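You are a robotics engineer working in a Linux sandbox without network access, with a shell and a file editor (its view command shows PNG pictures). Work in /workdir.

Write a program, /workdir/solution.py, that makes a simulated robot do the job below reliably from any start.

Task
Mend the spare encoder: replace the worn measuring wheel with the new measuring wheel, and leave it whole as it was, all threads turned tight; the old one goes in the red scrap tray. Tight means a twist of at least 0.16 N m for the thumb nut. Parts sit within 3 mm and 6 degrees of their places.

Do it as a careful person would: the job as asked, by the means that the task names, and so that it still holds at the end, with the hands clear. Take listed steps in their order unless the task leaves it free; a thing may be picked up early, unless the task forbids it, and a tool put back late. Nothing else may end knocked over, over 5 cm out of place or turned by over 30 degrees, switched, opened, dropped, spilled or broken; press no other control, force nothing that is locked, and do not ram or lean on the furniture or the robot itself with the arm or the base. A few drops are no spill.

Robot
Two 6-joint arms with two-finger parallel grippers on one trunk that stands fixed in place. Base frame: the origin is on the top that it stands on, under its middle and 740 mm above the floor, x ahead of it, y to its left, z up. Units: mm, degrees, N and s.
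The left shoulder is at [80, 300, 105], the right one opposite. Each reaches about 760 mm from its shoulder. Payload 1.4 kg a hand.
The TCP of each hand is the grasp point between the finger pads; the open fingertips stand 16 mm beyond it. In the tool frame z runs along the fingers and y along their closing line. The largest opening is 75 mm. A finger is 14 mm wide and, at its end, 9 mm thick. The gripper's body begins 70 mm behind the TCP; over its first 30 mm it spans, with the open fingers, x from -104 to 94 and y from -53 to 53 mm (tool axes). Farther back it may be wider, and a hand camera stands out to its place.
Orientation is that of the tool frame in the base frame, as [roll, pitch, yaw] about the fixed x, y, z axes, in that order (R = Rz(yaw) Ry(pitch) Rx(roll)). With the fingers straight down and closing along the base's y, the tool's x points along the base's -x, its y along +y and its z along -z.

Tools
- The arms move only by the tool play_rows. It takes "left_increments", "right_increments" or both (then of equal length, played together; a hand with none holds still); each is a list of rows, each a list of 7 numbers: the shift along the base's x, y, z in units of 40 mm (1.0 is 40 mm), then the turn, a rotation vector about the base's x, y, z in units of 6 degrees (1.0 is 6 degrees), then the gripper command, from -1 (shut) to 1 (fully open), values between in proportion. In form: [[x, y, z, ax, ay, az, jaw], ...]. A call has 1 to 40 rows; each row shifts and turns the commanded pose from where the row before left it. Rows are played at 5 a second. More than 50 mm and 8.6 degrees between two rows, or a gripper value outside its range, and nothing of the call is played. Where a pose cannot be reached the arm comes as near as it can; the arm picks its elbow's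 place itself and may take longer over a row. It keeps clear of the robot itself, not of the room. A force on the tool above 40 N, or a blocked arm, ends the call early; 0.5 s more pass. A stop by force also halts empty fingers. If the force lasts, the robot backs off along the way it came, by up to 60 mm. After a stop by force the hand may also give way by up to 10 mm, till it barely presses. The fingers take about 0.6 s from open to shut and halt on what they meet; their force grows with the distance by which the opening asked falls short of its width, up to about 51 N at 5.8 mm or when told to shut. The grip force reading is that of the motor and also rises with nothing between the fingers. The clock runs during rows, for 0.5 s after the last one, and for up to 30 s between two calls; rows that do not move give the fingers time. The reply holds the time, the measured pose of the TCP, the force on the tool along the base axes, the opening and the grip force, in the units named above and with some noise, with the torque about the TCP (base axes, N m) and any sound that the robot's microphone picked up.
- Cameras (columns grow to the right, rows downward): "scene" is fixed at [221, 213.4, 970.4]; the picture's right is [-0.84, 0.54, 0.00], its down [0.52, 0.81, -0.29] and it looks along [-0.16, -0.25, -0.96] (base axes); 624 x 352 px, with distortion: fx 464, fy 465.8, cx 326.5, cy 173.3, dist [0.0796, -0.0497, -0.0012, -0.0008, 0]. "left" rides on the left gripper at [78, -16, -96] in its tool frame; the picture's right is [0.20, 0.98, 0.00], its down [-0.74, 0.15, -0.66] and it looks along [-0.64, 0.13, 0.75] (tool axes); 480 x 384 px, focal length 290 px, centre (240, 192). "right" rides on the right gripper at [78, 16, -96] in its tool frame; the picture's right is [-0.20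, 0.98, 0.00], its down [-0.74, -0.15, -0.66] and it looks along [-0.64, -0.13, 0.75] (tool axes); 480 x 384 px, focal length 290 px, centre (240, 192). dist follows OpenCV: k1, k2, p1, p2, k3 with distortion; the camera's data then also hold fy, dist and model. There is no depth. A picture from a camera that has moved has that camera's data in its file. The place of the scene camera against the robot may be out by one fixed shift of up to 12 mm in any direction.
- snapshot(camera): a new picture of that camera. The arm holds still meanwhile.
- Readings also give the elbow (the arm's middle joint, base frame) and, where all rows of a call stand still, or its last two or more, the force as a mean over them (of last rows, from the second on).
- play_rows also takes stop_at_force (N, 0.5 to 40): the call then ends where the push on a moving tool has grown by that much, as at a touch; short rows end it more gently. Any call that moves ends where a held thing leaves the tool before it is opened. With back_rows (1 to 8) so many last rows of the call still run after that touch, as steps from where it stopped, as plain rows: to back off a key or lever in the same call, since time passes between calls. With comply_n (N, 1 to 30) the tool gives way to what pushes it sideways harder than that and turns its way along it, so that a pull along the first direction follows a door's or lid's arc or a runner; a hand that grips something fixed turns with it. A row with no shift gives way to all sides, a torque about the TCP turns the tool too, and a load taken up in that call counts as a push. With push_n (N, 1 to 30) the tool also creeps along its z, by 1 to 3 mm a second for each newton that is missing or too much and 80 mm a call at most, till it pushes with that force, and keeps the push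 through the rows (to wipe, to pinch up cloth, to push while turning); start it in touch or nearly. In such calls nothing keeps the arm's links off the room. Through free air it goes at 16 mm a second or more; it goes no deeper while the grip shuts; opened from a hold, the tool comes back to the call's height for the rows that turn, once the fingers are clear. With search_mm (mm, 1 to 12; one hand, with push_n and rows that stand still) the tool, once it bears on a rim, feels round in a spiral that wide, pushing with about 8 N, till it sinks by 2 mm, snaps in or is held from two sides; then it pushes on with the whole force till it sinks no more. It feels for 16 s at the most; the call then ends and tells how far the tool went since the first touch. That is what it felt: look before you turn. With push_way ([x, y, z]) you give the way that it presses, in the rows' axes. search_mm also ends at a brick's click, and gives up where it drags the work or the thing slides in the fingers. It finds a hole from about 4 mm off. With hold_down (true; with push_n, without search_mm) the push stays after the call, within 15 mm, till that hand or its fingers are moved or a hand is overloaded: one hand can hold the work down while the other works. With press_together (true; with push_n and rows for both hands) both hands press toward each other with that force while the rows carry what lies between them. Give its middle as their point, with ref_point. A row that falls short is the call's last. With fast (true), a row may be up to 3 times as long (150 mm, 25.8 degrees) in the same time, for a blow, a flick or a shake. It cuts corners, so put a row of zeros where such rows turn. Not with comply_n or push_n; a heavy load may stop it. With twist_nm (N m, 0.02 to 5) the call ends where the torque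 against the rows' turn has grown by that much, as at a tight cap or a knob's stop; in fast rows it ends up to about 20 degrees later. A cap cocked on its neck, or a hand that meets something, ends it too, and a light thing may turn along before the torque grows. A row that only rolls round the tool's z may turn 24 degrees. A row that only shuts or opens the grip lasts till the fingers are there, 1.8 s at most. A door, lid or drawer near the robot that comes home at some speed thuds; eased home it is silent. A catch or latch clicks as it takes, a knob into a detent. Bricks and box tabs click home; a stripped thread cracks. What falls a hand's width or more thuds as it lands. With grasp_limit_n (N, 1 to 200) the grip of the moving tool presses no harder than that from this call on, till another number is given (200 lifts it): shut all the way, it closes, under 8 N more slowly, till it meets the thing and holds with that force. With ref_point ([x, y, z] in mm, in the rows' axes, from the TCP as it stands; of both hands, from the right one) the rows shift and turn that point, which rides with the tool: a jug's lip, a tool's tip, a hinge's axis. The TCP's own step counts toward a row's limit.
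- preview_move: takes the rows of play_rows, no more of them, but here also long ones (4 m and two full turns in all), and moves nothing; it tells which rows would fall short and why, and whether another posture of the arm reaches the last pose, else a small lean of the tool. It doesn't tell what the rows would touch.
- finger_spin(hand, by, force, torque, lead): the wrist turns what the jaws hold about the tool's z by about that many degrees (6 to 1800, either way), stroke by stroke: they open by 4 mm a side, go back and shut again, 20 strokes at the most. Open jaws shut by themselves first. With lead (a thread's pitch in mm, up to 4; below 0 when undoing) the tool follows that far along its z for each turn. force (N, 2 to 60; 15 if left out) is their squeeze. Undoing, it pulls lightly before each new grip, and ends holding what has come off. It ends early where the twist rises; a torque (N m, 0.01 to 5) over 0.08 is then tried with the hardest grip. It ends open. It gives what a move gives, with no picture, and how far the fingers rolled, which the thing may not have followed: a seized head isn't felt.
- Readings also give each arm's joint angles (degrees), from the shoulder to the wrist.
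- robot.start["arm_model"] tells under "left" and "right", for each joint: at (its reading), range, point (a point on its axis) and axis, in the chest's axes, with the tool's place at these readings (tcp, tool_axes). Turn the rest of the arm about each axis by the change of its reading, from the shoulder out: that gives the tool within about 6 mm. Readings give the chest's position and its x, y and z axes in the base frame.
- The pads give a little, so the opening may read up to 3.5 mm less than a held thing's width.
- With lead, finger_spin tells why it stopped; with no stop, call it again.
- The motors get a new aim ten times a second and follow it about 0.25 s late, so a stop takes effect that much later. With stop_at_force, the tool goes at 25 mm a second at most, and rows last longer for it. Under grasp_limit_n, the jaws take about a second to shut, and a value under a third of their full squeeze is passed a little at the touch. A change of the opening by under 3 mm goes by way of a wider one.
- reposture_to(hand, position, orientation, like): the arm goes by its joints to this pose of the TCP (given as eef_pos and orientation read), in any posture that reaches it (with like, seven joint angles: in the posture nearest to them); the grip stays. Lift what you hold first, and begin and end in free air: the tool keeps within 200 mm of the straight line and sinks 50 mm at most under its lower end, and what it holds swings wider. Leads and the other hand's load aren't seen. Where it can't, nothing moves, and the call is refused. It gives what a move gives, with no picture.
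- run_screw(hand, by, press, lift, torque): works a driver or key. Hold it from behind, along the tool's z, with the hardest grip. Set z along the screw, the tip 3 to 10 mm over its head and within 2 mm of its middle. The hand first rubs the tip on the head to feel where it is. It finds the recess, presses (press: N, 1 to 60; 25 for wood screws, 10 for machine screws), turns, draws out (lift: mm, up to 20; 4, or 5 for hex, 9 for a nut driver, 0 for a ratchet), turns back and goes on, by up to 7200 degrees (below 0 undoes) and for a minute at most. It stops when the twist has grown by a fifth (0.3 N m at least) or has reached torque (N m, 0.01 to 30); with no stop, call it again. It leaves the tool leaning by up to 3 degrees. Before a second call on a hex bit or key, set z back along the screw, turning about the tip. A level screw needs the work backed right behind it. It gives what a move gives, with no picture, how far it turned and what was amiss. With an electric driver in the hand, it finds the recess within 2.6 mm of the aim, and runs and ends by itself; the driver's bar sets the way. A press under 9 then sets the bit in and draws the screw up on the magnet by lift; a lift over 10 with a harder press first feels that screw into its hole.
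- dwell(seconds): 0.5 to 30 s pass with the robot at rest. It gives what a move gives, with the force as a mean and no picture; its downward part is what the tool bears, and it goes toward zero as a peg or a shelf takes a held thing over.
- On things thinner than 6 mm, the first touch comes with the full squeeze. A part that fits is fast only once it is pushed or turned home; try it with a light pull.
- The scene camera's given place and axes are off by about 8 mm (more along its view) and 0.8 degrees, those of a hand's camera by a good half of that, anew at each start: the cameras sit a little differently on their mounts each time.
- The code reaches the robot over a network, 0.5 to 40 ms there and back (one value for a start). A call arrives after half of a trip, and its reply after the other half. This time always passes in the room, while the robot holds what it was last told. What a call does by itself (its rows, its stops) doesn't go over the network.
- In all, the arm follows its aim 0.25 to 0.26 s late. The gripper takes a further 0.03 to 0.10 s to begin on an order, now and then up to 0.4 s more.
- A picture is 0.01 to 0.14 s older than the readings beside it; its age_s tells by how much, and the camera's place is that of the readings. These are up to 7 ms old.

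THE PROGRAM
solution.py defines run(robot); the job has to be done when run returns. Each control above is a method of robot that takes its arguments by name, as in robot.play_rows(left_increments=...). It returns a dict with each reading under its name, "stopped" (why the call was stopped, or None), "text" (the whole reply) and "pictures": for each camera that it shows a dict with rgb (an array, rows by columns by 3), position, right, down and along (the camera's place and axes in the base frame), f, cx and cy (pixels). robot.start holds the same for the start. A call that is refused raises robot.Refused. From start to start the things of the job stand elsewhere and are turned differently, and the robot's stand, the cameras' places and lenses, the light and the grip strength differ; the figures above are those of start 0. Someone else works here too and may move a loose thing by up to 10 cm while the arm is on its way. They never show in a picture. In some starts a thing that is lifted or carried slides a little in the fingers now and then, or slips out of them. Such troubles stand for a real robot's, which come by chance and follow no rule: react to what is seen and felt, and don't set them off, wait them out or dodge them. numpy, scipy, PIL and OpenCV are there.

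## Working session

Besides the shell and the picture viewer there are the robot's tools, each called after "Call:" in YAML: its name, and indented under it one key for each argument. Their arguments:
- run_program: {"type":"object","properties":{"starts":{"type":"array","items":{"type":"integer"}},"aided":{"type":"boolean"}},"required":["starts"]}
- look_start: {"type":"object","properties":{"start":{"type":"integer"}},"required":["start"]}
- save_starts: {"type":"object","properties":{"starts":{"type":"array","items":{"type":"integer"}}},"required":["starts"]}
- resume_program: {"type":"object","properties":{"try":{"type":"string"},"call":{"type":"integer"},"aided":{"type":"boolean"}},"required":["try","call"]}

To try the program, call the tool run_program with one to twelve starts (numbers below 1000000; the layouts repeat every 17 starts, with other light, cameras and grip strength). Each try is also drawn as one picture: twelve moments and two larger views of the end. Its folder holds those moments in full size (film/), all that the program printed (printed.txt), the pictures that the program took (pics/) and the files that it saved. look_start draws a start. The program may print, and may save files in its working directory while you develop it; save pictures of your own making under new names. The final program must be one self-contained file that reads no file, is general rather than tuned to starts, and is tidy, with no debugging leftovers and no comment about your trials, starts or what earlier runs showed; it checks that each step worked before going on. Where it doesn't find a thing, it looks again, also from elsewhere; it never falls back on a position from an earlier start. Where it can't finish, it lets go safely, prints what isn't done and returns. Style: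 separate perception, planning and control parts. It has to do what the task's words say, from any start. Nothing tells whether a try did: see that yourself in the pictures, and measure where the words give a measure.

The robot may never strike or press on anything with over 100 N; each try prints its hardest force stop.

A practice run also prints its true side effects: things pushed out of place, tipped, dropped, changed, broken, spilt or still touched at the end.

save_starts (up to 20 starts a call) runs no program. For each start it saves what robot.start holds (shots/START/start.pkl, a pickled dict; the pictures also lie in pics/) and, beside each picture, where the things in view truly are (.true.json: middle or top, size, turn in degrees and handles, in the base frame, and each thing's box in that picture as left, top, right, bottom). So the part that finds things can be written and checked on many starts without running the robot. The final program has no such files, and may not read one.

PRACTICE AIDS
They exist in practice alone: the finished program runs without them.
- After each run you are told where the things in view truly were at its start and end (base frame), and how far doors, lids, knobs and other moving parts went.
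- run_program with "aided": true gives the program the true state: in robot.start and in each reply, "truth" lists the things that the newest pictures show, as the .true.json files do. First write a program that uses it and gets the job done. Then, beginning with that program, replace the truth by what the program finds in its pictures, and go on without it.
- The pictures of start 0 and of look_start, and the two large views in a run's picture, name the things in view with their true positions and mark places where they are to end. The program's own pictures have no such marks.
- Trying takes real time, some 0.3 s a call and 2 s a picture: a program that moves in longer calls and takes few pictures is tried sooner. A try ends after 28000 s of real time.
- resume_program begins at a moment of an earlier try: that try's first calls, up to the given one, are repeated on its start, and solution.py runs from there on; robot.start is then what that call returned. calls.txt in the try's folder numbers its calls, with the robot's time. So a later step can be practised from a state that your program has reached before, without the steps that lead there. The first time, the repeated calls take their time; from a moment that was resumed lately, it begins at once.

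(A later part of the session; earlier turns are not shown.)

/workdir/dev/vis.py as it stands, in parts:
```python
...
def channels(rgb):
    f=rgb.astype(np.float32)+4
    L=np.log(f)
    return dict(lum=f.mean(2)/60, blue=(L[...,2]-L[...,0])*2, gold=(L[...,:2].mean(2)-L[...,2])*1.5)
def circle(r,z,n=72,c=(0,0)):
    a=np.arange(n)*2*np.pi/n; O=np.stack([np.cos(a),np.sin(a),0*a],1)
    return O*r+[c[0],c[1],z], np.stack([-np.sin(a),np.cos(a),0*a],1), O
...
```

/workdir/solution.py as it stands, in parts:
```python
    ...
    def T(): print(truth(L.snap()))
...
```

```bash
mkdir -p /workdir/src; cd /workdir; cat > src/a_geometry.py <<'E'
"""Replace the measuring wheel of the spare encoder.

The arms' readings are only roughly true, so every close move is aimed by the hand's own camera:
models of the fingers, the encoder and the loose parts are fitted to the edges in its pictures.

Parts: geometry, perception, planning, control, the job.  Units: mm, degrees, N, N m.
"""
from dataclasses import dataclass

import cv2
import numpy as np
from scipy.ndimage import map_coordinates
from scipy.spatial.transform import Rotation


class Trouble(Exception):
    """A step did not work and cannot be put right."""


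# =====================================================================================
# Geometry: poses are 4 x 4 matrices
# =====================================================================================

def pose(position=(0, 0, 0), turn=(0, 0, 0)):
    """Pose from a position and a rotation vector."""
    matrix = np.eye(4)
    matrix[:3, :3] = Rotation.from_rotvec(np.asarray(turn, float), degrees=True).as_matrix()
    matrix[:3, 3] = position
    return matrix


def pose_from_axes(position, x, y, z):
    matrix = pose(position)
    matrix[:3, :3] = Rotation.from_matrix(np.array([x, y, z], float).T).as_matrix()
    return matrix


def inverse(matrix):
    return np.linalg.inv(matrix)


def carry(matrix, points):
    return np.asarray(points, float) @ matrix[:3, :3].T + matrix[:3, 3]


def place_of(matrix):
    return matrix[:3, 3].copy()


def difference(start, end):
    """Shift and rotation vector, both in the outer axes, that lead from one pose to another."""
    turn = Rotation.from_matrix(end[:3, :3] @ start[:3, :3].T).as_rotvec(degrees=True)
    return np.r_[end[:3, 3] - start[:3, 3], turn]


def nudged(matrix, shift=(0, 0, 0), turn=(0, 0, 0), pivot=None):
    """The pose turned about a pivot (its own origin by default) and shifted, in the outer axes."""
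    pivot = place_of(matrix) if pivot is None else np.asarray(pivot, float)
    return pose(pivot + shift, turn) @ pose(-pivot) @ matrix


def raised(matrix, height):
    return nudged(matrix, (0, 0, height))


def tool_pose(position, heading, lean=0.0):
    """Fingers down, the camera looking towards the heading; a lean swings the tips that way."""
    return pose(position, (0, 0, heading)) @ pose(turn=(0, 180 - lean, 0))


def bearing(vector):
    return float(np.degrees(np.arctan2(vector[1], vector[0])))


def direction(angle):
    angle = np.radians(angle)
    return np.stack([np.cos(angle), np.sin(angle), np.zeros_like(angle)], -1)


def heading_of(tool):
    return wrapped(bearing(tool[:3, 1]) - 90)


def tilt_of(matrix):
    return float(np.degrees(np.arccos(np.clip(matrix[2, 2], -1, 1))))


def wrapped(angle, period=360.0):
    return (angle + period / 2) % period - period / 2


def length(vector):
    return float(np.linalg.norm(vector))


E
cat > src/b_edges.py <<'E'
# =====================================================================================
# Perception: pictures, and fitting a model's edges to them
# =====================================================================================

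class Picture:
    """An undistorted picture with the channels in which edges are sought."""

    def __init__(self, data):
        self.focal = np.array([data["f"], data.get("fy", data["f"])], float)
        self.centre = np.array([data["cx"], data["cy"]], float) - 0.5
        self.stated_pose = pose_from_axes(data["position"], data["right"], data["down"], data["along"])
        rgb = np.ascontiguousarray(data["rgb"], np.uint8)
        if data.get("dist") is not None:
            lens = np.diag([*self.focal, 1.0])
            lens[:2, 2] = self.centre
            rgb = cv2.undistort(rgb, lens, np.asarray(data["dist"], float))
        self.rgb = rgb.astype(np.float32)
        self.size = np.array(rgb.shape[1::-1])
        grey = self.rgb.mean(2)
        red, green, blue = np.log(self.rgb + 8).transpose(2, 0, 1)
        self.channels = {"light": 2.5 * grey / np.percentile(grey, 75), "blue": 2 * (blue - red),
                         "gold": 1.5 * (green - blue), "red": red - green}
        self.covered = np.zeros(grey.shape, bool)

    def project(self, points):
        """Pixels of points given in the camera's frame."""
        return points[..., :2] / np.maximum(points[..., 2:], 1.0) * self.focal + self.centre

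    def shows(self, pixels):
        inside = ((pixels > 3) & (pixels < self.size - 4)).all(-1)
        column, row = np.moveaxis(np.clip(pixels, 0, self.size - 1).astype(int), -1, 0)
        return inside & ~self.covered[row, column]

    def cover(self, points, margin=4):
        """Mark as hidden the convex outline of points given in the camera's frame."""
        mask = np.zeros(self.covered.shape, np.uint8)
        hull = cv2.convexHull(np.clip(self.project(points), -2000, 2000).round().astype(np.int32))
        cv2.fillConvexPoly(mask, hull, 1)
        cv2.polylines(mask, [hull], True, 1, 2 * margin)
        self.covered |= mask > 0

    def sample(self, channel, pixels):
        return map_coordinates(self.channels[channel], [pixels[..., 1], pixels[..., 0]], order=1, mode="nearest")


@dataclass
class Edge:
    """Points on a model's edge.  The channel rises (sign 1), falls (-1) or just changes (0) outwards."""
    points: np.ndarray
    along: np.ndarray
    outward: np.ndarray
    channel: str
    sign: int

    def only(self, keep):
        return Edge(self.points[keep], self.along[keep], self.outward[keep], self.channel, self.sign)

    def in_picture(self, picture, in_camera):
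        """The points' pixels and the edge's outward normals there."""
        pixels, ahead, outside = (picture.project(carry(in_camera, self.points + 0.1 * step))
                                  for step in (0, self.along, self.outward))
        normals = (ahead - pixels)[:, ::-1] * [1, -1]
        normals /= np.linalg.norm(normals, axis=1, keepdims=True) + 1e-12
        return pixels, normals * np.sign(((outside - pixels) * normals).sum(1, keepdims=True))


def line_edge(start, end, outward, count, channel, sign, trim=0.1):
    start, end = np.asarray(start, float), np.asarray(end, float)
    points = start + np.linspace(trim, 1 - trim, count)[:, None] * (end - start)
    along = np.tile((end - start) / length(end - start), (count, 1))
    return Edge(points, along, np.tile(np.asarray(outward, float), (count, 1)), channel, sign)


def ring_edge(eye, radius, height, side, channel, sign, count=48, middle=(0, 0)):
    """A level circle: its "near" or "far" half as seen from the eye, or "all" of it."""
    angles = np.arange(count) * 360 / count
    outward = direction(angles)
    edge = Edge(outward * radius + [*middle, height], direction(angles + 90), outward, channel, sign)
    facing = outward[:, :2] @ (eye[:2] - middle) - radius
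    return edge.only({"near": facing > 0, "far": facing <= 0, "all": np.ones(count, bool)}[side])


def behind_cylinders(points, eye, cylinders, margin=1.5):
    """Which points are hidden by upright cylinders (radius, foot, top) on the z axis, their own apart."""
    sight = eye - points
    closest = -(points[:, :2] * sight[:, :2]).sum(1) / (sight[:, :2] ** 2).sum(1)
    spread = np.linalg.norm(points[:, :2], axis=1)
    hidden = np.zeros(len(points), bool)
    for radius, foot, top in cylinders:
        enter, leave = np.maximum((foot - points[:, 2]) / sight[:, 2], 0), (top - points[:, 2]) / sight[:, 2]
        nearest = points[:, :2] + np.clip(closest, enter, np.maximum(leave, enter))[:, None] * sight[:, :2]
        own = (points[:, 2] > top - 1) | ((spread < radius + margin) & (points[:, 2] > foot - 1))
        hidden |= ~own & (np.linalg.norm(nearest, axis=1) < radius + margin)
    return hidden


def cylinder_points(radius, foot, top):
    ring = direction(np.arange(0, 360, 15.0)) * radius
    return np.vstack([ring + [0, 0, foot], ring + [0, 0, top]])


def strongest_steps(picture, edge, pixels, normals, reach):
    """Along each normal: the offset and the strength of the best step of the edge's kind."""
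    offsets = np.arange(-reach - 1.5, reach + 1.51, 0.5)
    line = pixels[:, None] + offsets[:, None] * normals[:, None]
    sideways = (normals[:, ::-1] * [1, -1])[:, None]
    profile = np.mean([picture.sample(edge.channel, line + k * sideways) for k in (-1, 0, 1)], 0)
    slope = (profile[:, 4:] + profile[:, 3:-1] - profile[:, 1:-3] - profile[:, :-4]) / 2
    slope = slope * edge.sign if edge.sign else np.abs(slope)
    before, here, after, offsets = slope[:, :-2], slope[:, 1:-1], slope[:, 2:], offsets[3:-3]
    merit = here * (here >= before) * (here >= after) * np.exp(-0.5 * (offsets / reach) ** 2)
    best = np.arange(len(pixels)), merit.argmax(1)
    bend = np.minimum(before[best] - 2 * here[best] + after[best], -1e-6)
    return offsets[best[1]] + 0.25 * (before[best] - after[best]) / bend, np.where(merit[best] > 0, here[best], 0)


@dataclass
class Fit:
    """A fitted pose, the share of the visible model points that lie on an edge, and their number."""
    pose: np.ndarray
    share: float
    support: int


def visible_edges(picture, model, in_camera):
    """(edge, pixels, normals) for what the picture can show of a model."""
    found = []
    for edge in model(place_of(inverse(in_camera))):
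        pixels, normals = edge.in_picture(picture, in_camera)
        keep = picture.shows(pixels)
        if keep.any():
            found.append((edge.only(keep), pixels[keep], normals[keep]))
    return found


def fit_model(picture, camera, model, start, doubt, reaches=(8, 5, 3, 2, 1.5), expected=None, pivot=None):
    """Pose of a model (a function from the eye's place to edges) that lays it on the picture's edges.

    All poses share one frame.  The doubt says, for each shift and each turn about the pivot,
    how far the model may be from where it is expected.
    """
    expected = start if expected is None else expected
    pivot = place_of(expected) if pivot is None else pivot
    to_camera, stiffness = inverse(camera), 1 / np.asarray(doubt, float) ** 2
    state = difference(pose(pivot), start @ inverse(expected) @ pose(pivot))

    def placed(change):
        return nudged(expected, change[:3], change[3:], pivot)

    misses, shown = np.zeros(0), 0
    for reach in reaches:
        matches, shown = [np.zeros((0, 7))], 0
        for edge, pixels, normals in visible_edges(picture, model, to_camera @ placed(state)):
            offsets, strengths = strongest_steps(picture, edge, pixels, normals, reach)
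            matches.append(np.c_[edge.points, pixels + normals * offsets[:, None], normals][strengths > 0.08])
            shown += len(pixels)
        points, targets, normals = np.split(np.vstack(matches), [3, 5], axis=1)

        def gaps(change):
            return ((picture.project(carry(to_camera @ placed(change), points)) - targets) * normals).sum(1)

        misses = gaps(state)
        slopes = np.stack([(gaps(state + 0.01 * step) - misses) / 0.01 for step in np.eye(6)], 1)
        scale, step = reach / 4, np.zeros(6)
        for _ in range(6):
            weights = 1 / (scale ** 2 + (misses + slopes @ step) ** 2) / 2
            normal_matrix = slopes.T @ (slopes * weights[:, None]) + np.diag(stiffness)
            step = -np.linalg.solve(normal_matrix, slopes.T @ (weights * misses) + stiffness * state)
        state = state + step
        misses = gaps(state)
    support = int((np.abs(misses) < 0.7).sum())
    return Fit(placed(state), support / max(shown, 1), support)


def swing_onto_edges(picture, camera, model, start, span, blur=2.5):
    """The model swung about the camera, by up to span pixels, to where its edges answer best."""
    shifts = np.stack(np.meshgrid(*[np.arange(-span, span + 1, 2)] * 2), -1).reshape(-1, 1, 2)
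    score = -2e-4 * (shifts[:, 0] ** 2).sum(1) / span
    seen = visible_edges(picture, model, inverse(camera) @ start)
    if not seen:
        return start
    for edge, pixels, normals in seen:
        smooth = cv2.GaussianBlur(picture.channels[edge.channel], (0, 0), blur)
        column, row = np.moveaxis(np.clip(pixels + shifts, 0, picture.size - 1).round().astype(int), -1, 0)
        down, right = np.gradient(smooth)
        slope = right[row, column] * normals[:, 0] + down[row, column] * normals[:, 1]
        slope = slope * edge.sign if edge.sign else np.abs(slope) / 2
        score = score + (np.tanh(slope / 0.08) * picture.shows(pixels + shifts)).sum(1)
    middle = np.vstack([pixels for _, pixels, _ in seen]).mean(0)
    old, new = (camera[:3, :3] @ np.r_[(pixel - picture.centre) / picture.focal, 1]
                for pixel in (middle, middle + shifts[score.argmax(), 0]))
    turn = np.degrees(np.cross(old, new) / length(old) / length(new))
    return nudged(start, turn=turn, pivot=place_of(camera))


E
cat > src/c_models.py <<'E'
# =====================================================================================
# Perception: the shapes of the fingers, the encoder and its parts
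# =====================================================================================

# A finger's outline as its camera sees it, in tool axes, y counted outwards from its pad.
FINGER_OUTLINE = np.array([[-57.3, 2.7, -44.7], [-7.6, -0.37, 12.06], [5.2, 0.22, 15.83],
                           [6.7, 2.58, 15.14], [6.75, 7.46, -12.42], [6.9, 20.3, -43.4]])
FINGER_REACH = 16.0
PLATE_HALF, PLATE_TOP = (48.0, 60.0), 8.0
ENCODER_BODY = [(37.0, 8.0, 21.5), (29.0, 21.5, 60.0), (12.0, 60.0, 66.0), (7.0, 66.0, 90.0), (4.0, 90.0, 110.0)]
STUD_TOP = 110.0


def designed_mount(side):
    """The hand camera's pose in the tool frame, as designed."""
    k = 1 if side == "left" else -1
    return pose_from_axes((78.25, -16.2 * k, -96.0), (0.2032 * k, 0.9791, 0.001),
                          (-0.7385, 0.153 * k, -0.6566), (-0.643, 0.1335 * k, 0.7543))


def finger_outlines(opening):
    return [FINGER_OUTLINE * [1, side, 1] + [0, side * opening / 2, 0] for side in (-1, 1)]


def finger_model(opening):
    edges = []
    for side, corners in zip((-1, 1), finger_outlines(opening)):
        outwards = [(0, -side, 0), (0, -side, 0), (0, 0, 1), (0, side, 0), (0, side, 0)]
        edges += [line_edge(corners[k], corners[k + 1], outwards[k], count, "light", 1, 0.3 if k == 2 else 0.15)
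                  for k, count in enumerate((14, 5, 3, 7, 10))]
    return lambda eye: edges


def cover_fingers(picture, mount, opening):
    for corners in finger_outlines(opening):
        root = corners[[0, 5]] + [0, 0, -25]
        picture.cover(carry(inverse(mount), corners[:5]))
        picture.cover(carry(inverse(mount), np.vstack([corners[[0, 4, 5]], root])))
    picture.covered[int(0.83 * picture.size[1]):] = True


def encoder_edges(eye):
    edges = []
    for axis, sign in ((0, 1), (0, -1), (1, 1), (1, -1)):
        outward, along = np.eye(3)[axis] * sign, np.eye(3)[1 - axis] * PLATE_HALF[1 - axis]
        near = eye[axis] * sign > PLATE_HALF[axis]
        middle = outward * (PLATE_HALF[axis] + (0 if near else 0.3)) + [0, 0, 0 if near else PLATE_TOP]
        edges.append(line_edge(middle - along, middle + along, outward, 24, "blue", -1, 0.05))
    edges.append(ring_edge(eye, 37.3, 21.5, "far", "blue", 1))
    edges.append(ring_edge(eye, 36.8, PLATE_TOP, "near", "blue", 1))
    return edges


def encoder_model(stage):
    solids = list(ENCODER_BODY)
    if stage >= 1: solids += [(32, 66, 76), (12, 76, 90)]
    if stage >= 2: solids += [(15, 90, 100)]
    if stage >= 3: solids += [(10, 100, 108), (17, 108, 121)]

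    def model(eye):
        edges = encoder_edges(eye)
        if stage >= 1: edges.append(ring_edge(eye, 31, 76, "far", "light", 0))
        if stage == 3: edges.append(ring_edge(eye, 15.85, 121, "far", "light", 1, 36))
        return [edge.only(~behind_cylinders(edge.points, eye, solids)) for edge in edges]
    return model


def find_mount(picture, side, opening):
    """The hand camera's true pose in the tool frame, from where it sees the open fingers."""
    camera, model = designed_mount(side), finger_model(opening)
    picture.covered[int(0.83 * picture.size[1]):] = True
    fits = []
    for depth in (-10, 0, 10):
        start = swing_onto_edges(picture, camera, model, pose(camera[:3, 2] * depth), 24)
        fits.append(fit_model(picture, camera, model, start, (5, 3, 5, 0.35, 0.35, 0.35), (12, 8, 5, 3, 2, 1.5),
                              np.eye(4), place_of(camera)))
    best = max(fits, key=lambda fit: fit.support)
    return Fit(inverse(best.pose) @ camera, best.share, best.support)


def find_encoder(picture, camera, expected, stage, span=60):
    model = encoder_model(stage)
    start = swing_onto_edges(picture, camera, model, expected, span)
    return fit_model(picture, camera, model, start, (12, 12, 12, 3, 3, 4), (14, 10, 6, 4, 2.5, 1.5, 1.5), expected, place_of(camera))


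E
cat > dev/load.py <<'E'
import glob,sys,types,pickle
src=''.join(open(f).read() for f in sorted(glob.glob('/workdir/src/[a-y]_*.py')))
exec(compile(src,'all','exec'))
np.set_printoptions(precision=2,suppress=True,linewidth=170)
def shots(path):
    L=pickle.load(open(path,'rb')); out=[]; last=None
    for n,k,o in L:
        if 'left_eef_pos' in o: last=o
        if n=='snapshot': out.append((k['camera'],last,o['pictures'][k['camera']],o.get('truth')))
    return L[0][2],out
def reading(r,h):
    m=pose(r[h+'_eef_pos']); m[:3,:3]=Rotation.from_euler('xyz',r[h+'_orientation'],degrees=True).as_matrix(); return m
def draw(pic,cam,items,box=None,k=2.5,S=None,gamma=0.7):
    """items: [(model,pose)]"""
    im=(255*(pic.rgb/255)**gamma).astype(np.uint8)
    cx,cy,h=box or (240,192,240); S=S or int(2*h*k); k=S/(2*h); o=np.array([cx-h,cy-h])
    im=cv2.warpAffine(im,np.array([[k,0,-o[0]*k],[0,k,-o[1]*k]]),(S,S),flags=cv2.INTER_CUBIC)
    for (m,p),col in zip(items,[(0,255,0),(255,0,255),(0,255,255)]):
        for e,px,n in visible_edges(pic,m,inverse(cam)@p):
            for q in px: cv2.circle(im,tuple(((q-o)*k*8).round().astype(int)),6,col,-1,cv2.LINE_AA,3)
    return im
def save(tiles,cols,path='/workdir/dev/v.png'):
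    while len(tiles)%cols: tiles.append(tiles[0]*0)
    cv2.imwrite(path,np.vstack([np.hstack(tiles[i:i+cols]) for i in range(0,len(tiles),cols)])[:,:,::-1])
E
cat > dev/t6.py <<'E'
import sys,time; sys.path.insert(0,'/workdir/dev')
from load import *
V,MX=pickle.load(open('dev/fing.pkl','rb'))
t=time.time(); out=[]
for s in range(37):
    st=pickle.load(open(f'shots/{s}/start.pkl','rb'))
    for h in ('left','right'):
        f=find_mount(Picture(st['pictures'][h]),h,75)
        d=difference(designed_mount(h),f.pose)-MX[(s,h)]
        out.append(np.r_[d,f.share,f.support])
out=np.array(out); print(out.mean(0),out.std(0),np.abs(out).max(0),out.min(0),(time.time()-t)/74)
st,S=shots('runs/004_start0/log.pkl')
M={h:find_mount(Picture(st['pictures'][h]),h,75).pose for h in('left','right')}
E=pose((130,30,0))
for h,r,p,_ in S:
    pic=Picture(p); cover_fingers(pic,M[h],75); T=reading(r,h); t=time.time()
    f=find_encoder(pic,T@M[h],E,3); true=E@inverse(f.pose)@T
    print(h,difference(T,true),round(f.share,2),f.support,round(time.time()-t,2))
E
python3 dev/t6.py
```

```text
[ 0.09 -0.07 -0.16  0.01  0.01 -0.    0.99 75.55] [0.93 0.86 1.25 0.04 0.07 0.11 0.01 1.43] [ 7.97  7.28 10.86  0.15  0.48  0.73  1.   78.  ] [ -0.25  -7.28 -10.86  -0.15  -0.48  -0.73   0.96  71.  ] 0.2948209401723501
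left [ 0.43  3.98  1.03 -0.3  -0.49 -0.43] 0.9 98 0.2
left [-0.13  0.15 -0.82  0.37 -0.75 -0.62] 0.98 104 0.2
left [-0.05 -0.83 -1.92  0.57 -0.75 -0.65] 0.83 62 0.14
left [-0.35 -1.08 -2.45  0.82 -0.91 -0.67] 0.92 54 0.13
left [-2.81 -0.32 -1.47  0.75 -1.23 -0.98] 0.92 98 0.19
left [ 0.05  0.02 -1.51  0.76 -0.71 -0.6 ] 0.88 71 0.18
left [-3.03  0.15 -0.63  0.7  -1.36 -1.06] 0.94 118 0.2
left [-2.94 -1.32 -0.46  1.13 -1.18 -0.84] 0.93 106 0.17
left [ 0.07  0.69 -1.16  0.33 -0.82 -0.63] 0.95 101 0.19
left [-1.36  3.13 -0.77  0.37 -1.28 -0.77] 0.95 58 0.17
left [-2.25  5.56 -1.13 -0.01 -1.52 -1.13] 0.82 56 0.17
left [-1.42  6.84 -2.49 -0.1  -1.82 -1.24] 0.7 65 0.2
left [-1.04  5.14  0.4  -0.3  -0.79 -0.52] 0.9 112 0.24
left [-0.22  3.77  0.94 -0.47 -0.55 -0.76] 0.89 102 0.24
right [-6.41  3.3   0.42  2.05 -1.23 -3.55] 0.93 112 0.24
right [-7.6   8.83 -0.53  1.47 -1.05 -3.52] 0.98 135 0.22
right [-7.52  9.76 -0.22  1.17 -1.03 -3.31] 0.96 118 0.16
right [-9.75  6.86 -2.22  1.61 -1.08 -3.64] 0.83 85 0.22
right [-10.57   5.74   0.19   1.7   -0.04  -3.11] 0.91 49 0.15
right [-12.66   2.69   2.46   2.32   0.02  -2.97] 0.94 58 0.14
right [-11.11   2.13   5.52   1.45   0.88  -2.42] 0.67 53 0.2
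right [-10.25  -0.86   5.01   1.9    0.21  -1.63] 0.63 56 0.22
right [-9.25  3.75  0.77  2.07 -0.57 -3.29] 0.93 112 0.24
right [-7.54  4.09  0.47  1.95 -1.28 -3.16] 0.91 116 0.25
```

```bash
cd /workdir; cat > src/f_control.py <<'E'
# =====================================================================================
# Control: one hand, moved in the true frame
# =====================================================================================

FULL_OPENING = 75.0
SHUT = 0.0
ROW_SHIFT, ROW_TURN, MOST_ROWS = 40.0, 6.0, 40


def between(start, end, shift_step, turn_step):
    """Evenly spaced poses after start, up to end."""
    change = difference(start, end)
    count = max(1, int(np.ceil(max(length(change[:3]) / shift_step, length(change[3:]) / turn_step))))
    return [nudged(start, change[:3] * k / count, change[3:] * k / count) for k in range(1, count + 1)]


class Hand:
    """An arm with its gripper and camera.  The error is how far the tool truly lies from its reading."""

    def __init__(self, robot, side):
        self.robot, self.side, self.reply = robot, side, robot.start
        self.foot = np.array(robot.start["arm_model"][side]["point"][0], float) * [1, 1, 0]
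        self.rest = self.command = self.reading
        self.asked_opening = FULL_OPENING
        self.error, self.error_bearing = np.zeros(6), 0.0
        self.mount = designed_mount(side)

    def read(self, name):
        return self.reply[f"{self.side}_{name}"]

    @property
    def reading(self):
        turn = Rotation.from_euler("xyz", self.read("orientation"), degrees=True).as_rotvec(degrees=True)
        return pose(self.read("eef_pos"), turn)

    @property
    def opening(self):
        return self.read("grip_width")

    @property
    def tool(self):
        return self._corrected(self.reading, 1)

    @property
    def camera(self):
        return self.tool @ self.mount

    @property
    def aim(self):
        """The commanded pose in the true frame."""
        return self._corrected(self.command, 1)

    def _corrected(self, tool, sign):
        """The error added or taken off; its tilt swings round with the arm."""
        swing = pose(turn=(0, 0, bearing(place_of(tool) - self.foot) - self.error_bearing))
        return nudged(tool, sign * self.error[:3], sign * carry(swing, self.error[3:]))

    def learn(self, true_tool):
        self.error = difference(self.reading, true_tool)
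        self.error_bearing = bearing(place_of(self.reading) - self.foot)

    def look(self):
        picture = Picture(self.robot.snapshot(camera=self.side)["pictures"][self.side])
        cover_fingers(picture, self.mount, self.opening)
        return picture

    def _rows(self, steps):
        rows, last = [], self.command
        for target, opening in steps:
            command = self._corrected(target, -1)
            change = difference(last, command) / ([ROW_SHIFT] * 3 + [ROW_TURN] * 3)
            rows.append([*change.tolist(), float(np.clip(2 * opening / FULL_OPENING - 1, -1, 1))])
            last = command
        return {f"{self.side}_increments": rows}, last

    def play(self, steps, **options):
        """Play (true pose, opening) rows; returns why the call was cut short, or None."""
        for first in range(0, len(steps), MOST_ROWS):
            batch = steps[first:first + MOST_ROWS]
            rows, self.command = self._rows(batch)
            self.asked_opening = batch[-1][1]
            self.reply = self.robot.play_rows(**rows, **options)
            hitch = self.reply["stopped"] or ("out of reach" if "out of reach" in self.reply["text"] else None)
            if hitch:
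                self.command = self.reading
                return hitch
        return None

    def _steps(self, targets, speed):
        steps, last = [], self.aim
        for target in targets:
            steps += [(step, self.asked_opening) for step in between(last, target, speed / 5, 6.0)]
            last = target
        return steps

    def reaches(self, *targets):
        """Whether the arm can pass through these poses."""
        rows, _ = self._rows([(target, self.asked_opening) for target in targets])
        return "short" not in self.robot.preview_move(**rows)["text"]

    def move(self, *targets, speed=120.0, **options):
        return self.play(self._steps(targets, speed), **options)

    def grip(self, opening, **options):
        return self.play([(self.aim, opening)] * 2, **options)

    def settle(self, target, within=0.8, degrees=0.7, tries=8, height=None):
        """Lead the command on until friction has let the tool come to the target."""
        for _ in range(tries):
            miss = difference(self.tool, target)
            if length(miss[:2]) < within and abs(miss[2]) < (height or within) and length(miss[3:]) < degrees:
                return True
            lead = np.clip(difference(target, self.aim) + 0.8 * miss, [-8] * 3 + [-3] * 3, [8] * 3 + [3] * 3)
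            self.move(nudged(target, lead[:3], lead[3:]))
        return False

    def lower(self, lowest, step=4.0):
        """Go straight down, at most to this height; tells whether something stopped the tool."""
        line, stalls = self.tool, 0
        while self.tool[2, 3] > lowest:
            before = self.tool[2, 3]
            miss = difference(self.tool, line) * (0.5 if stalls == 0 else 0)
            self.move(nudged(self.aim, (miss[0], miss[1], -step), miss[3:]))
            pressing = self.tool[2, 3] - self.aim[2, 3] > 2
            stalls = stalls + 1 if pressing and before - self.tool[2, 3] < 0.35 * step else 0
            if stalls == 2:
                return True
        return False

    def relax(self):
        """Take the command back to where the tool is, so that it bears on nothing."""
        self.move(self.tool)


E
cat > dev/tail.py <<'E'


# ---------------- development only ----------------
import pickle as _pickle, time as _time
np.set_printoptions(precision=1, suppress=True, linewidth=170)
class _Rec:
    def __init__(s, robot):
        s.r = robot; s.start = robot.start; s.log = [('start', {}, robot.start)]; s.Refused = robot.Refused; s.out = open('trace.txt', 'w')
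    def __getattr__(s, n):
        f = getattr(s.r, n)
        def g(**k):
            import sys
            o = f(**k); s.log.append((n, k, o)); names = []; fr = sys._getframe(1)
            while fr and fr.f_code.co_name != 'run': names.append(fr.f_code.co_name); fr = fr.f_back
            line = f"{len(s.log)-1} {'<'.join(x for x in names if x not in ('play', 'move', '_job'))[:48]} "
            if 'left_eef_pos' in o:
                h = 'right' if 'right_increments' in k or k.get('hand') == 'right' else 'left'
                rows = k.get(h + '_increments'); d = np.sum(rows, 0)[:6] * [40, 40, 40, 6, 6, 6] if rows else ''
                line += f"t{o['t']} {h[0]} d{d} p{o[h+'_eef_pos']} o{o[h+'_orientation']} F{o[h+'_wrist_force']} Mz{o[h+'_moment'][2]} w{o[h+'_grip_width']} g{o[h+'_grasp_force']} "
                line += ' | '.join(l for l in o['text'].split('\n') if not l.startswith(('left_', 'right_', 'chest', 't:', 'left joints', 'right joints')))
            elif n == 'snapshot':
                t = o.get('truth') or []; t = t['things'] if isinstance(t, dict) else t
                line += k['camera'] + ' ' + '; '.join(f"{x['name'][:5]} {[int(v) for v in x['centre']]} y{x['yaw']:.0f} t{x['tilt']}" for x in t if 'centre' in x and 'tray' not in x['name'])
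            else: line += o['text'][:200]
            print(line, file=s.out, flush=True)
            return o
        return g
_job = run
def run(robot):
    import builtins
    rec = _Rec(robot); t0 = _time.time(); plain = builtins.print
    def both(*a, **k):
        plain(*a, **k)
        if 'file' not in k: plain('##', *a, file=rec.out, flush=True)
    globals()['print'] = both
    try: _job(rec)
    finally:
        _pickle.dump(rec.log, open('log.pkl', 'wb')); print('real time', round(_time.time() - t0))
E
cat > dev/build.sh <<'E'
#!/bin/bash
# build.sh [final]
cd /workdir; cat src/[a-z]_*.py > solution.py; [ "$1" = final ] || cat dev/tail.py >> solution.py; python3 -m py_compile solution.py && wc -l solution.py
E
chmod +x dev/build.sh
cat > src/z_job.py <<'E'
def run(robot):
    L,R=Hand(robot,'left'),Hand(robot,'right'); E=pose((130,30,0))
    for h in (L,R): h.mount=find_mount(Picture(robot.start['pictures'][h.side]),h.side,h.opening).pose
    def fix(h,stage):
        f=find_encoder(h.look(),h.camera,E,stage); h.learn(E@inverse(f.pose)@h.tool); print('fix',h.error,round(f.share,2),f.support)
    def at(z,hd,x=130,y=30,lean=0): return tool_pose((x,y,z),hd,lean)
    L.move(at(165,-45,200,130,10),at(165,-60,125,55,5)); fix(L,3)
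    L.move(at(150,-105)); L.grip(46); fix(L,3)
    z=122; L.move(at(z,-105),speed=50); L.settle(at(z,-105),1.0,1.0,height=2)
    for k in range(26):
        L.grip(SHUT); z0=L.tool[2,3]
        L.play([(at(z+min(i,4)*0.5+max(0,i-6)*2.2,-105+12*i),SHUT) for i in range(1,11)]+[(at(z+11,15),SHUT)])
        print(k,'rise',round(L.tool[2,3]-z0,1))
        if L.tool[2,3]-z0>3.5: break
        z+=1.25/3
        L.move(at(z,15)); L.grip(46)
        L.play([(at(z,15-20*i),46) for i in range(1,7)])
    L.move(at(148,15),speed=40); L.look()
    def park(x,y,hd,z):
        L.move(at(150,hd,x,y,5),at(z+20,hd,x,y)); L.settle(at(z+18,hd,x,y),2,1,height=5); L.look(); print('touch',L.lower(z-20),L.tool[:3,3]); L.relax()
        L.grip(L.opening+16); L.look(); L.move(raised(L.tool,30),speed=60); L.look(); L.move(at(80,hd,x+25,y-25)); L.look(); L.move(at(150,hd,x,y,5))
    park(260,110,-45,22)
    L.move(at(145,-30)); fix(L,2); L.move(at(125,-30)); fix(L,2); L.move(at(108,-30),speed=50); L.settle(at(108,-30)); L.grip(SHUT); L.look()
    L.move(at(140,-30),speed=30); L.look()
    park(280,190,-30,18)
    L.move(at(145,-30)); fix(L,1); L.move(at(145,-30,165,10)); fix(L,1)
    L.move(at(160,-45,200,130,10),L.rest)
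    R.move(at(160,50,200,-110,15),at(160,40,120,5,10)); fix(R,1); R.grip(45); R.move(at(135,20)); fix(R,1)
    R.move(at(95,20),speed=50); R.settle(at(95,20)); fix(R,1); R.grip(SHUT); R.look()
    R.move(at(125,20),speed=20); R.look(); R.move(at(148,20),speed=30); R.look(); R.move(at(148,20,170,45,5)); R.look()
    R.move(at(148,35,245,-165,5),at(55,35,245,-165)); R.look(); print('touch',R.lower(15),R.tool[:3,3]); R.relax(); R.grip(45); R.move(raised(R.tool,50)); R.look()
    R.move(at(150,35,245,-165,5))
    for t in (at(140,20),at(120,0,165,30),at(130,78,130,20,20),at(110,78,135,-40,45),at(160,50,200,-110,15)):
        R.move(t); fix(R,0)
    R.move(R.rest)
    L.move(at(160,-45,200,130,10))
    for t in (at(145,-30),at(135,-30,165,10),at(120,0),at(120,-75),at(130,-75,130,40,20),at(160,-45,200,130,10)):
        L.move(t); fix(L,0)
E
dev/build.sh
```

```text
586 solution.py
```

Call:
run_program:
  starts: [0]
  aided: true

```text
start 0: the program crashed; ended at 11 s after 9 calls; force stops 0; side effects: wheel nut is still touched; picture: runs/011_start0/film.png
truly, at the start (base frame, mm): new measuring wheel middle [151.0, 184.0, 12.0], turned -57.0 degrees; thumb nut middle [130.0, 30.0, 111.0], turned -90.0 degrees; worn measuring wheel middle [130.0, 30.0, 78.0], turned -90.0 degrees; red scrap tray top [245.0, -165.0, 4.0], turned -91.0 degrees; scrap tray middle [245.0, -165.0, 14.0], turned -91.0 degrees
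truly, at the end (base frame, mm): new measuring wheel middle [151.0, 184.0, 12.0], turned -57.0 degrees; clamp washer middle [130.0, 30.0, 95.0], turned -90.0 degrees; thumb nut middle [130.0, 30.0, 111.0], turned -90.0 degrees; worn measuring wheel middle [130.0, 30.0, 78.0], turned -90.0 degrees; red scrap tray top [245.0, -165.0, 4.0], turned -91.0 degrees; scrap tray middle [245.0, -165.0, 14.0], turned -91.0 degrees
fix [-1.7  2.4  0.1  0.2 -1.3 -0.6] 0.95 106
fix [ 0.9  0.3 -0.8  0.5 -0.7 -0.4] 0.89 93
real time 11
Traceback (most recent call last):
  File "solution.py", line 584, in run
    try: _job(rec)
         ~~~~^^^^^
  File "solution.py", line 522, in run
    L.play([(at(z+min(i,4)*0.5+max(0,i-6)*2.2,-105+12*i),SHUT) for i in range(1,11)]+[(at(z+11,15),SHUT)])
    ~~~~~~^^^^^^^^^^^^^^^^^^^^^^^^^^^^^^^^^^^^^^^^^^^^^^^^^^^^^^^^^^^^^^^^^^^^^^^^^^^^^^^^^^^^^^^^^^^^^^^^
  File "solution.py", line 458, in play
    self.reply = self.robot.play_rows(**rows, **options)
                 ~~~~~~~~~~~~~~~~~~~~^^^^^^^^^^^^^^^^^^^
  File "solution.py", line 561, in g
    o = f(**k); s.log.append((n, k, o)); names = []; fr = sys._getframe(1)
Refused: row 7 steps farther than a row can; nothing moved
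```

```bash
cd /workdir; python3 - <<'E'
s=open('src/z_job.py').read()
s=s.replace("L.play([(at(z+min(i,4)*0.5+max(0,i-6)*2.2,-105+12*i),SHUT) for i in range(1,11)]+[(at(z+11,15),SHUT)])","L.play([(at(z+max(0,i-10)*2.2,-105+8*i),SHUT) for i in range(1,16)]+[(at(z+11,15),SHUT)])")
s=s.replace("L.play([(at(z,15-20*i),46) for i in range(1,7)])","L.play([(at(z,15-8*i),46) for i in range(1,16)])")
open('src/z_job.py','w').write(s)
E
dev/build.sh
```

```text
586 solution.py
```

Call:
run_program:
  starts: [0]
  aided: true

```text
start 0: the program ran to its end; ended at 316 s after 223 calls; force stops 0; side effects: none; picture: runs/012_start0/film.png
truly, at the start (base frame, mm): new measuring wheel middle [151.0, 184.0, 12.0], turned -57.0 degrees; thumb nut middle [130.0, 30.0, 111.0], turned -90.0 degrees; worn measuring wheel middle [130.0, 30.0, 78.0], turned -90.0 degrees; red scrap tray top [245.0, -165.0, 4.0], turned -91.0 degrees; scrap tray middle [245.0, -165.0, 14.0], turned -91.0 degrees
truly, at the end (base frame, mm): new measuring wheel middle [151.0, 184.0, 12.0], turned -57.0 degrees; clamp washer middle [281.0, 190.0, 5.0], turned -98.0 degrees; thumb nut middle [259.0, 112.0, 11.0], turned -32.0 degrees; worn measuring wheel middle [255.0, -166.0, 16.0], turned -72.0 degrees; red scrap tray top [245.0, -165.0, 4.0], turned -91.0 degrees; scrap tray middle [245.0, -165.0, 14.0], turned -91.0 degrees
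fix [-1.6  2.2 -0.   0.2 -1.2 -0.5] 0.96 108
fix [ 0.9  0.4 -0.7  0.4 -0.7 -0.4] 0.91 95
0 rise 1.1
1 rise 0.9
2 rise 0.9
3 rise 1.0
4 rise 0.7
5 rise 0.6
6 rise 0.6
7 rise 0.8
8 rise 0.8
9 rise 1.0
10 rise 1.0
11 rise 0.8
12 rise 0.9
13 rise 1.1
14 rise 0.8
15 rise 0.7
16 rise 1.1
17 rise 1.1
18 rise 10.2
touch True [260.9 110.2  16.1]
fix [-0.9  0.9 -0.8  0.3 -1.3 -0.6] 0.94 98
fix [-2.1  1.  -0.8  0.6 -1.5 -0.8] 0.95 96
touch True [281.9 190.2  15. ]
fix [ 4.1 -2.7  0.5  1.7  0.7 -0.6] 0.76 87
fix [ 3.9 -3.  -0.7  1.5  1.5 -1. ] 0.64 49
fix [-3.6  9.2  2.1  1.1  2.1 -2.1] 0.66 67
fix [-2.   8.5 -0.4  1.6  2.4 -3.8] 0.71 85
fix [-8.3  8.6 -2.1  1.5 -1.2 -3.7] 0.89 100
touch True [ 246.3 -164.9   30.5]
fix [-8.5  9.  -1.9  1.7 -2.1 -3.5] 1.0 94
fix [-5.4  9.8 -1.1  0.8 -1.5 -3.3] 0.93 54
fix [-11.3   3.4   0.2   2.2  -1.2  -3.4] 0.96 54
fix [-11.2   0.2   4.2   2.1   0.1  -2. ] 0.95 61
fix [-8.8  2.3  3.4  2.3 -1.5 -2.9] 0.89 57
fix [-1.   0.4 -0.6  0.7 -1.4 -0.7] 0.97 88
fix [-2.2 -0.3 -0.7  0.5 -1.7 -0.8] 1.0 50
fix [-1.   1.  -1.1  0.8 -1.5 -0.7] 0.99 93
fix [-1.7  2.7 -1.7 -0.1 -2.  -0.5] 0.95 81
fix [-4.8  5.5 -2.7 -0.9 -2.8 -1.1] 0.98 46
fix [-6.2  2.9  5.2  0.7 -2.1 -0.6] 0.85 39
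real time 336
```

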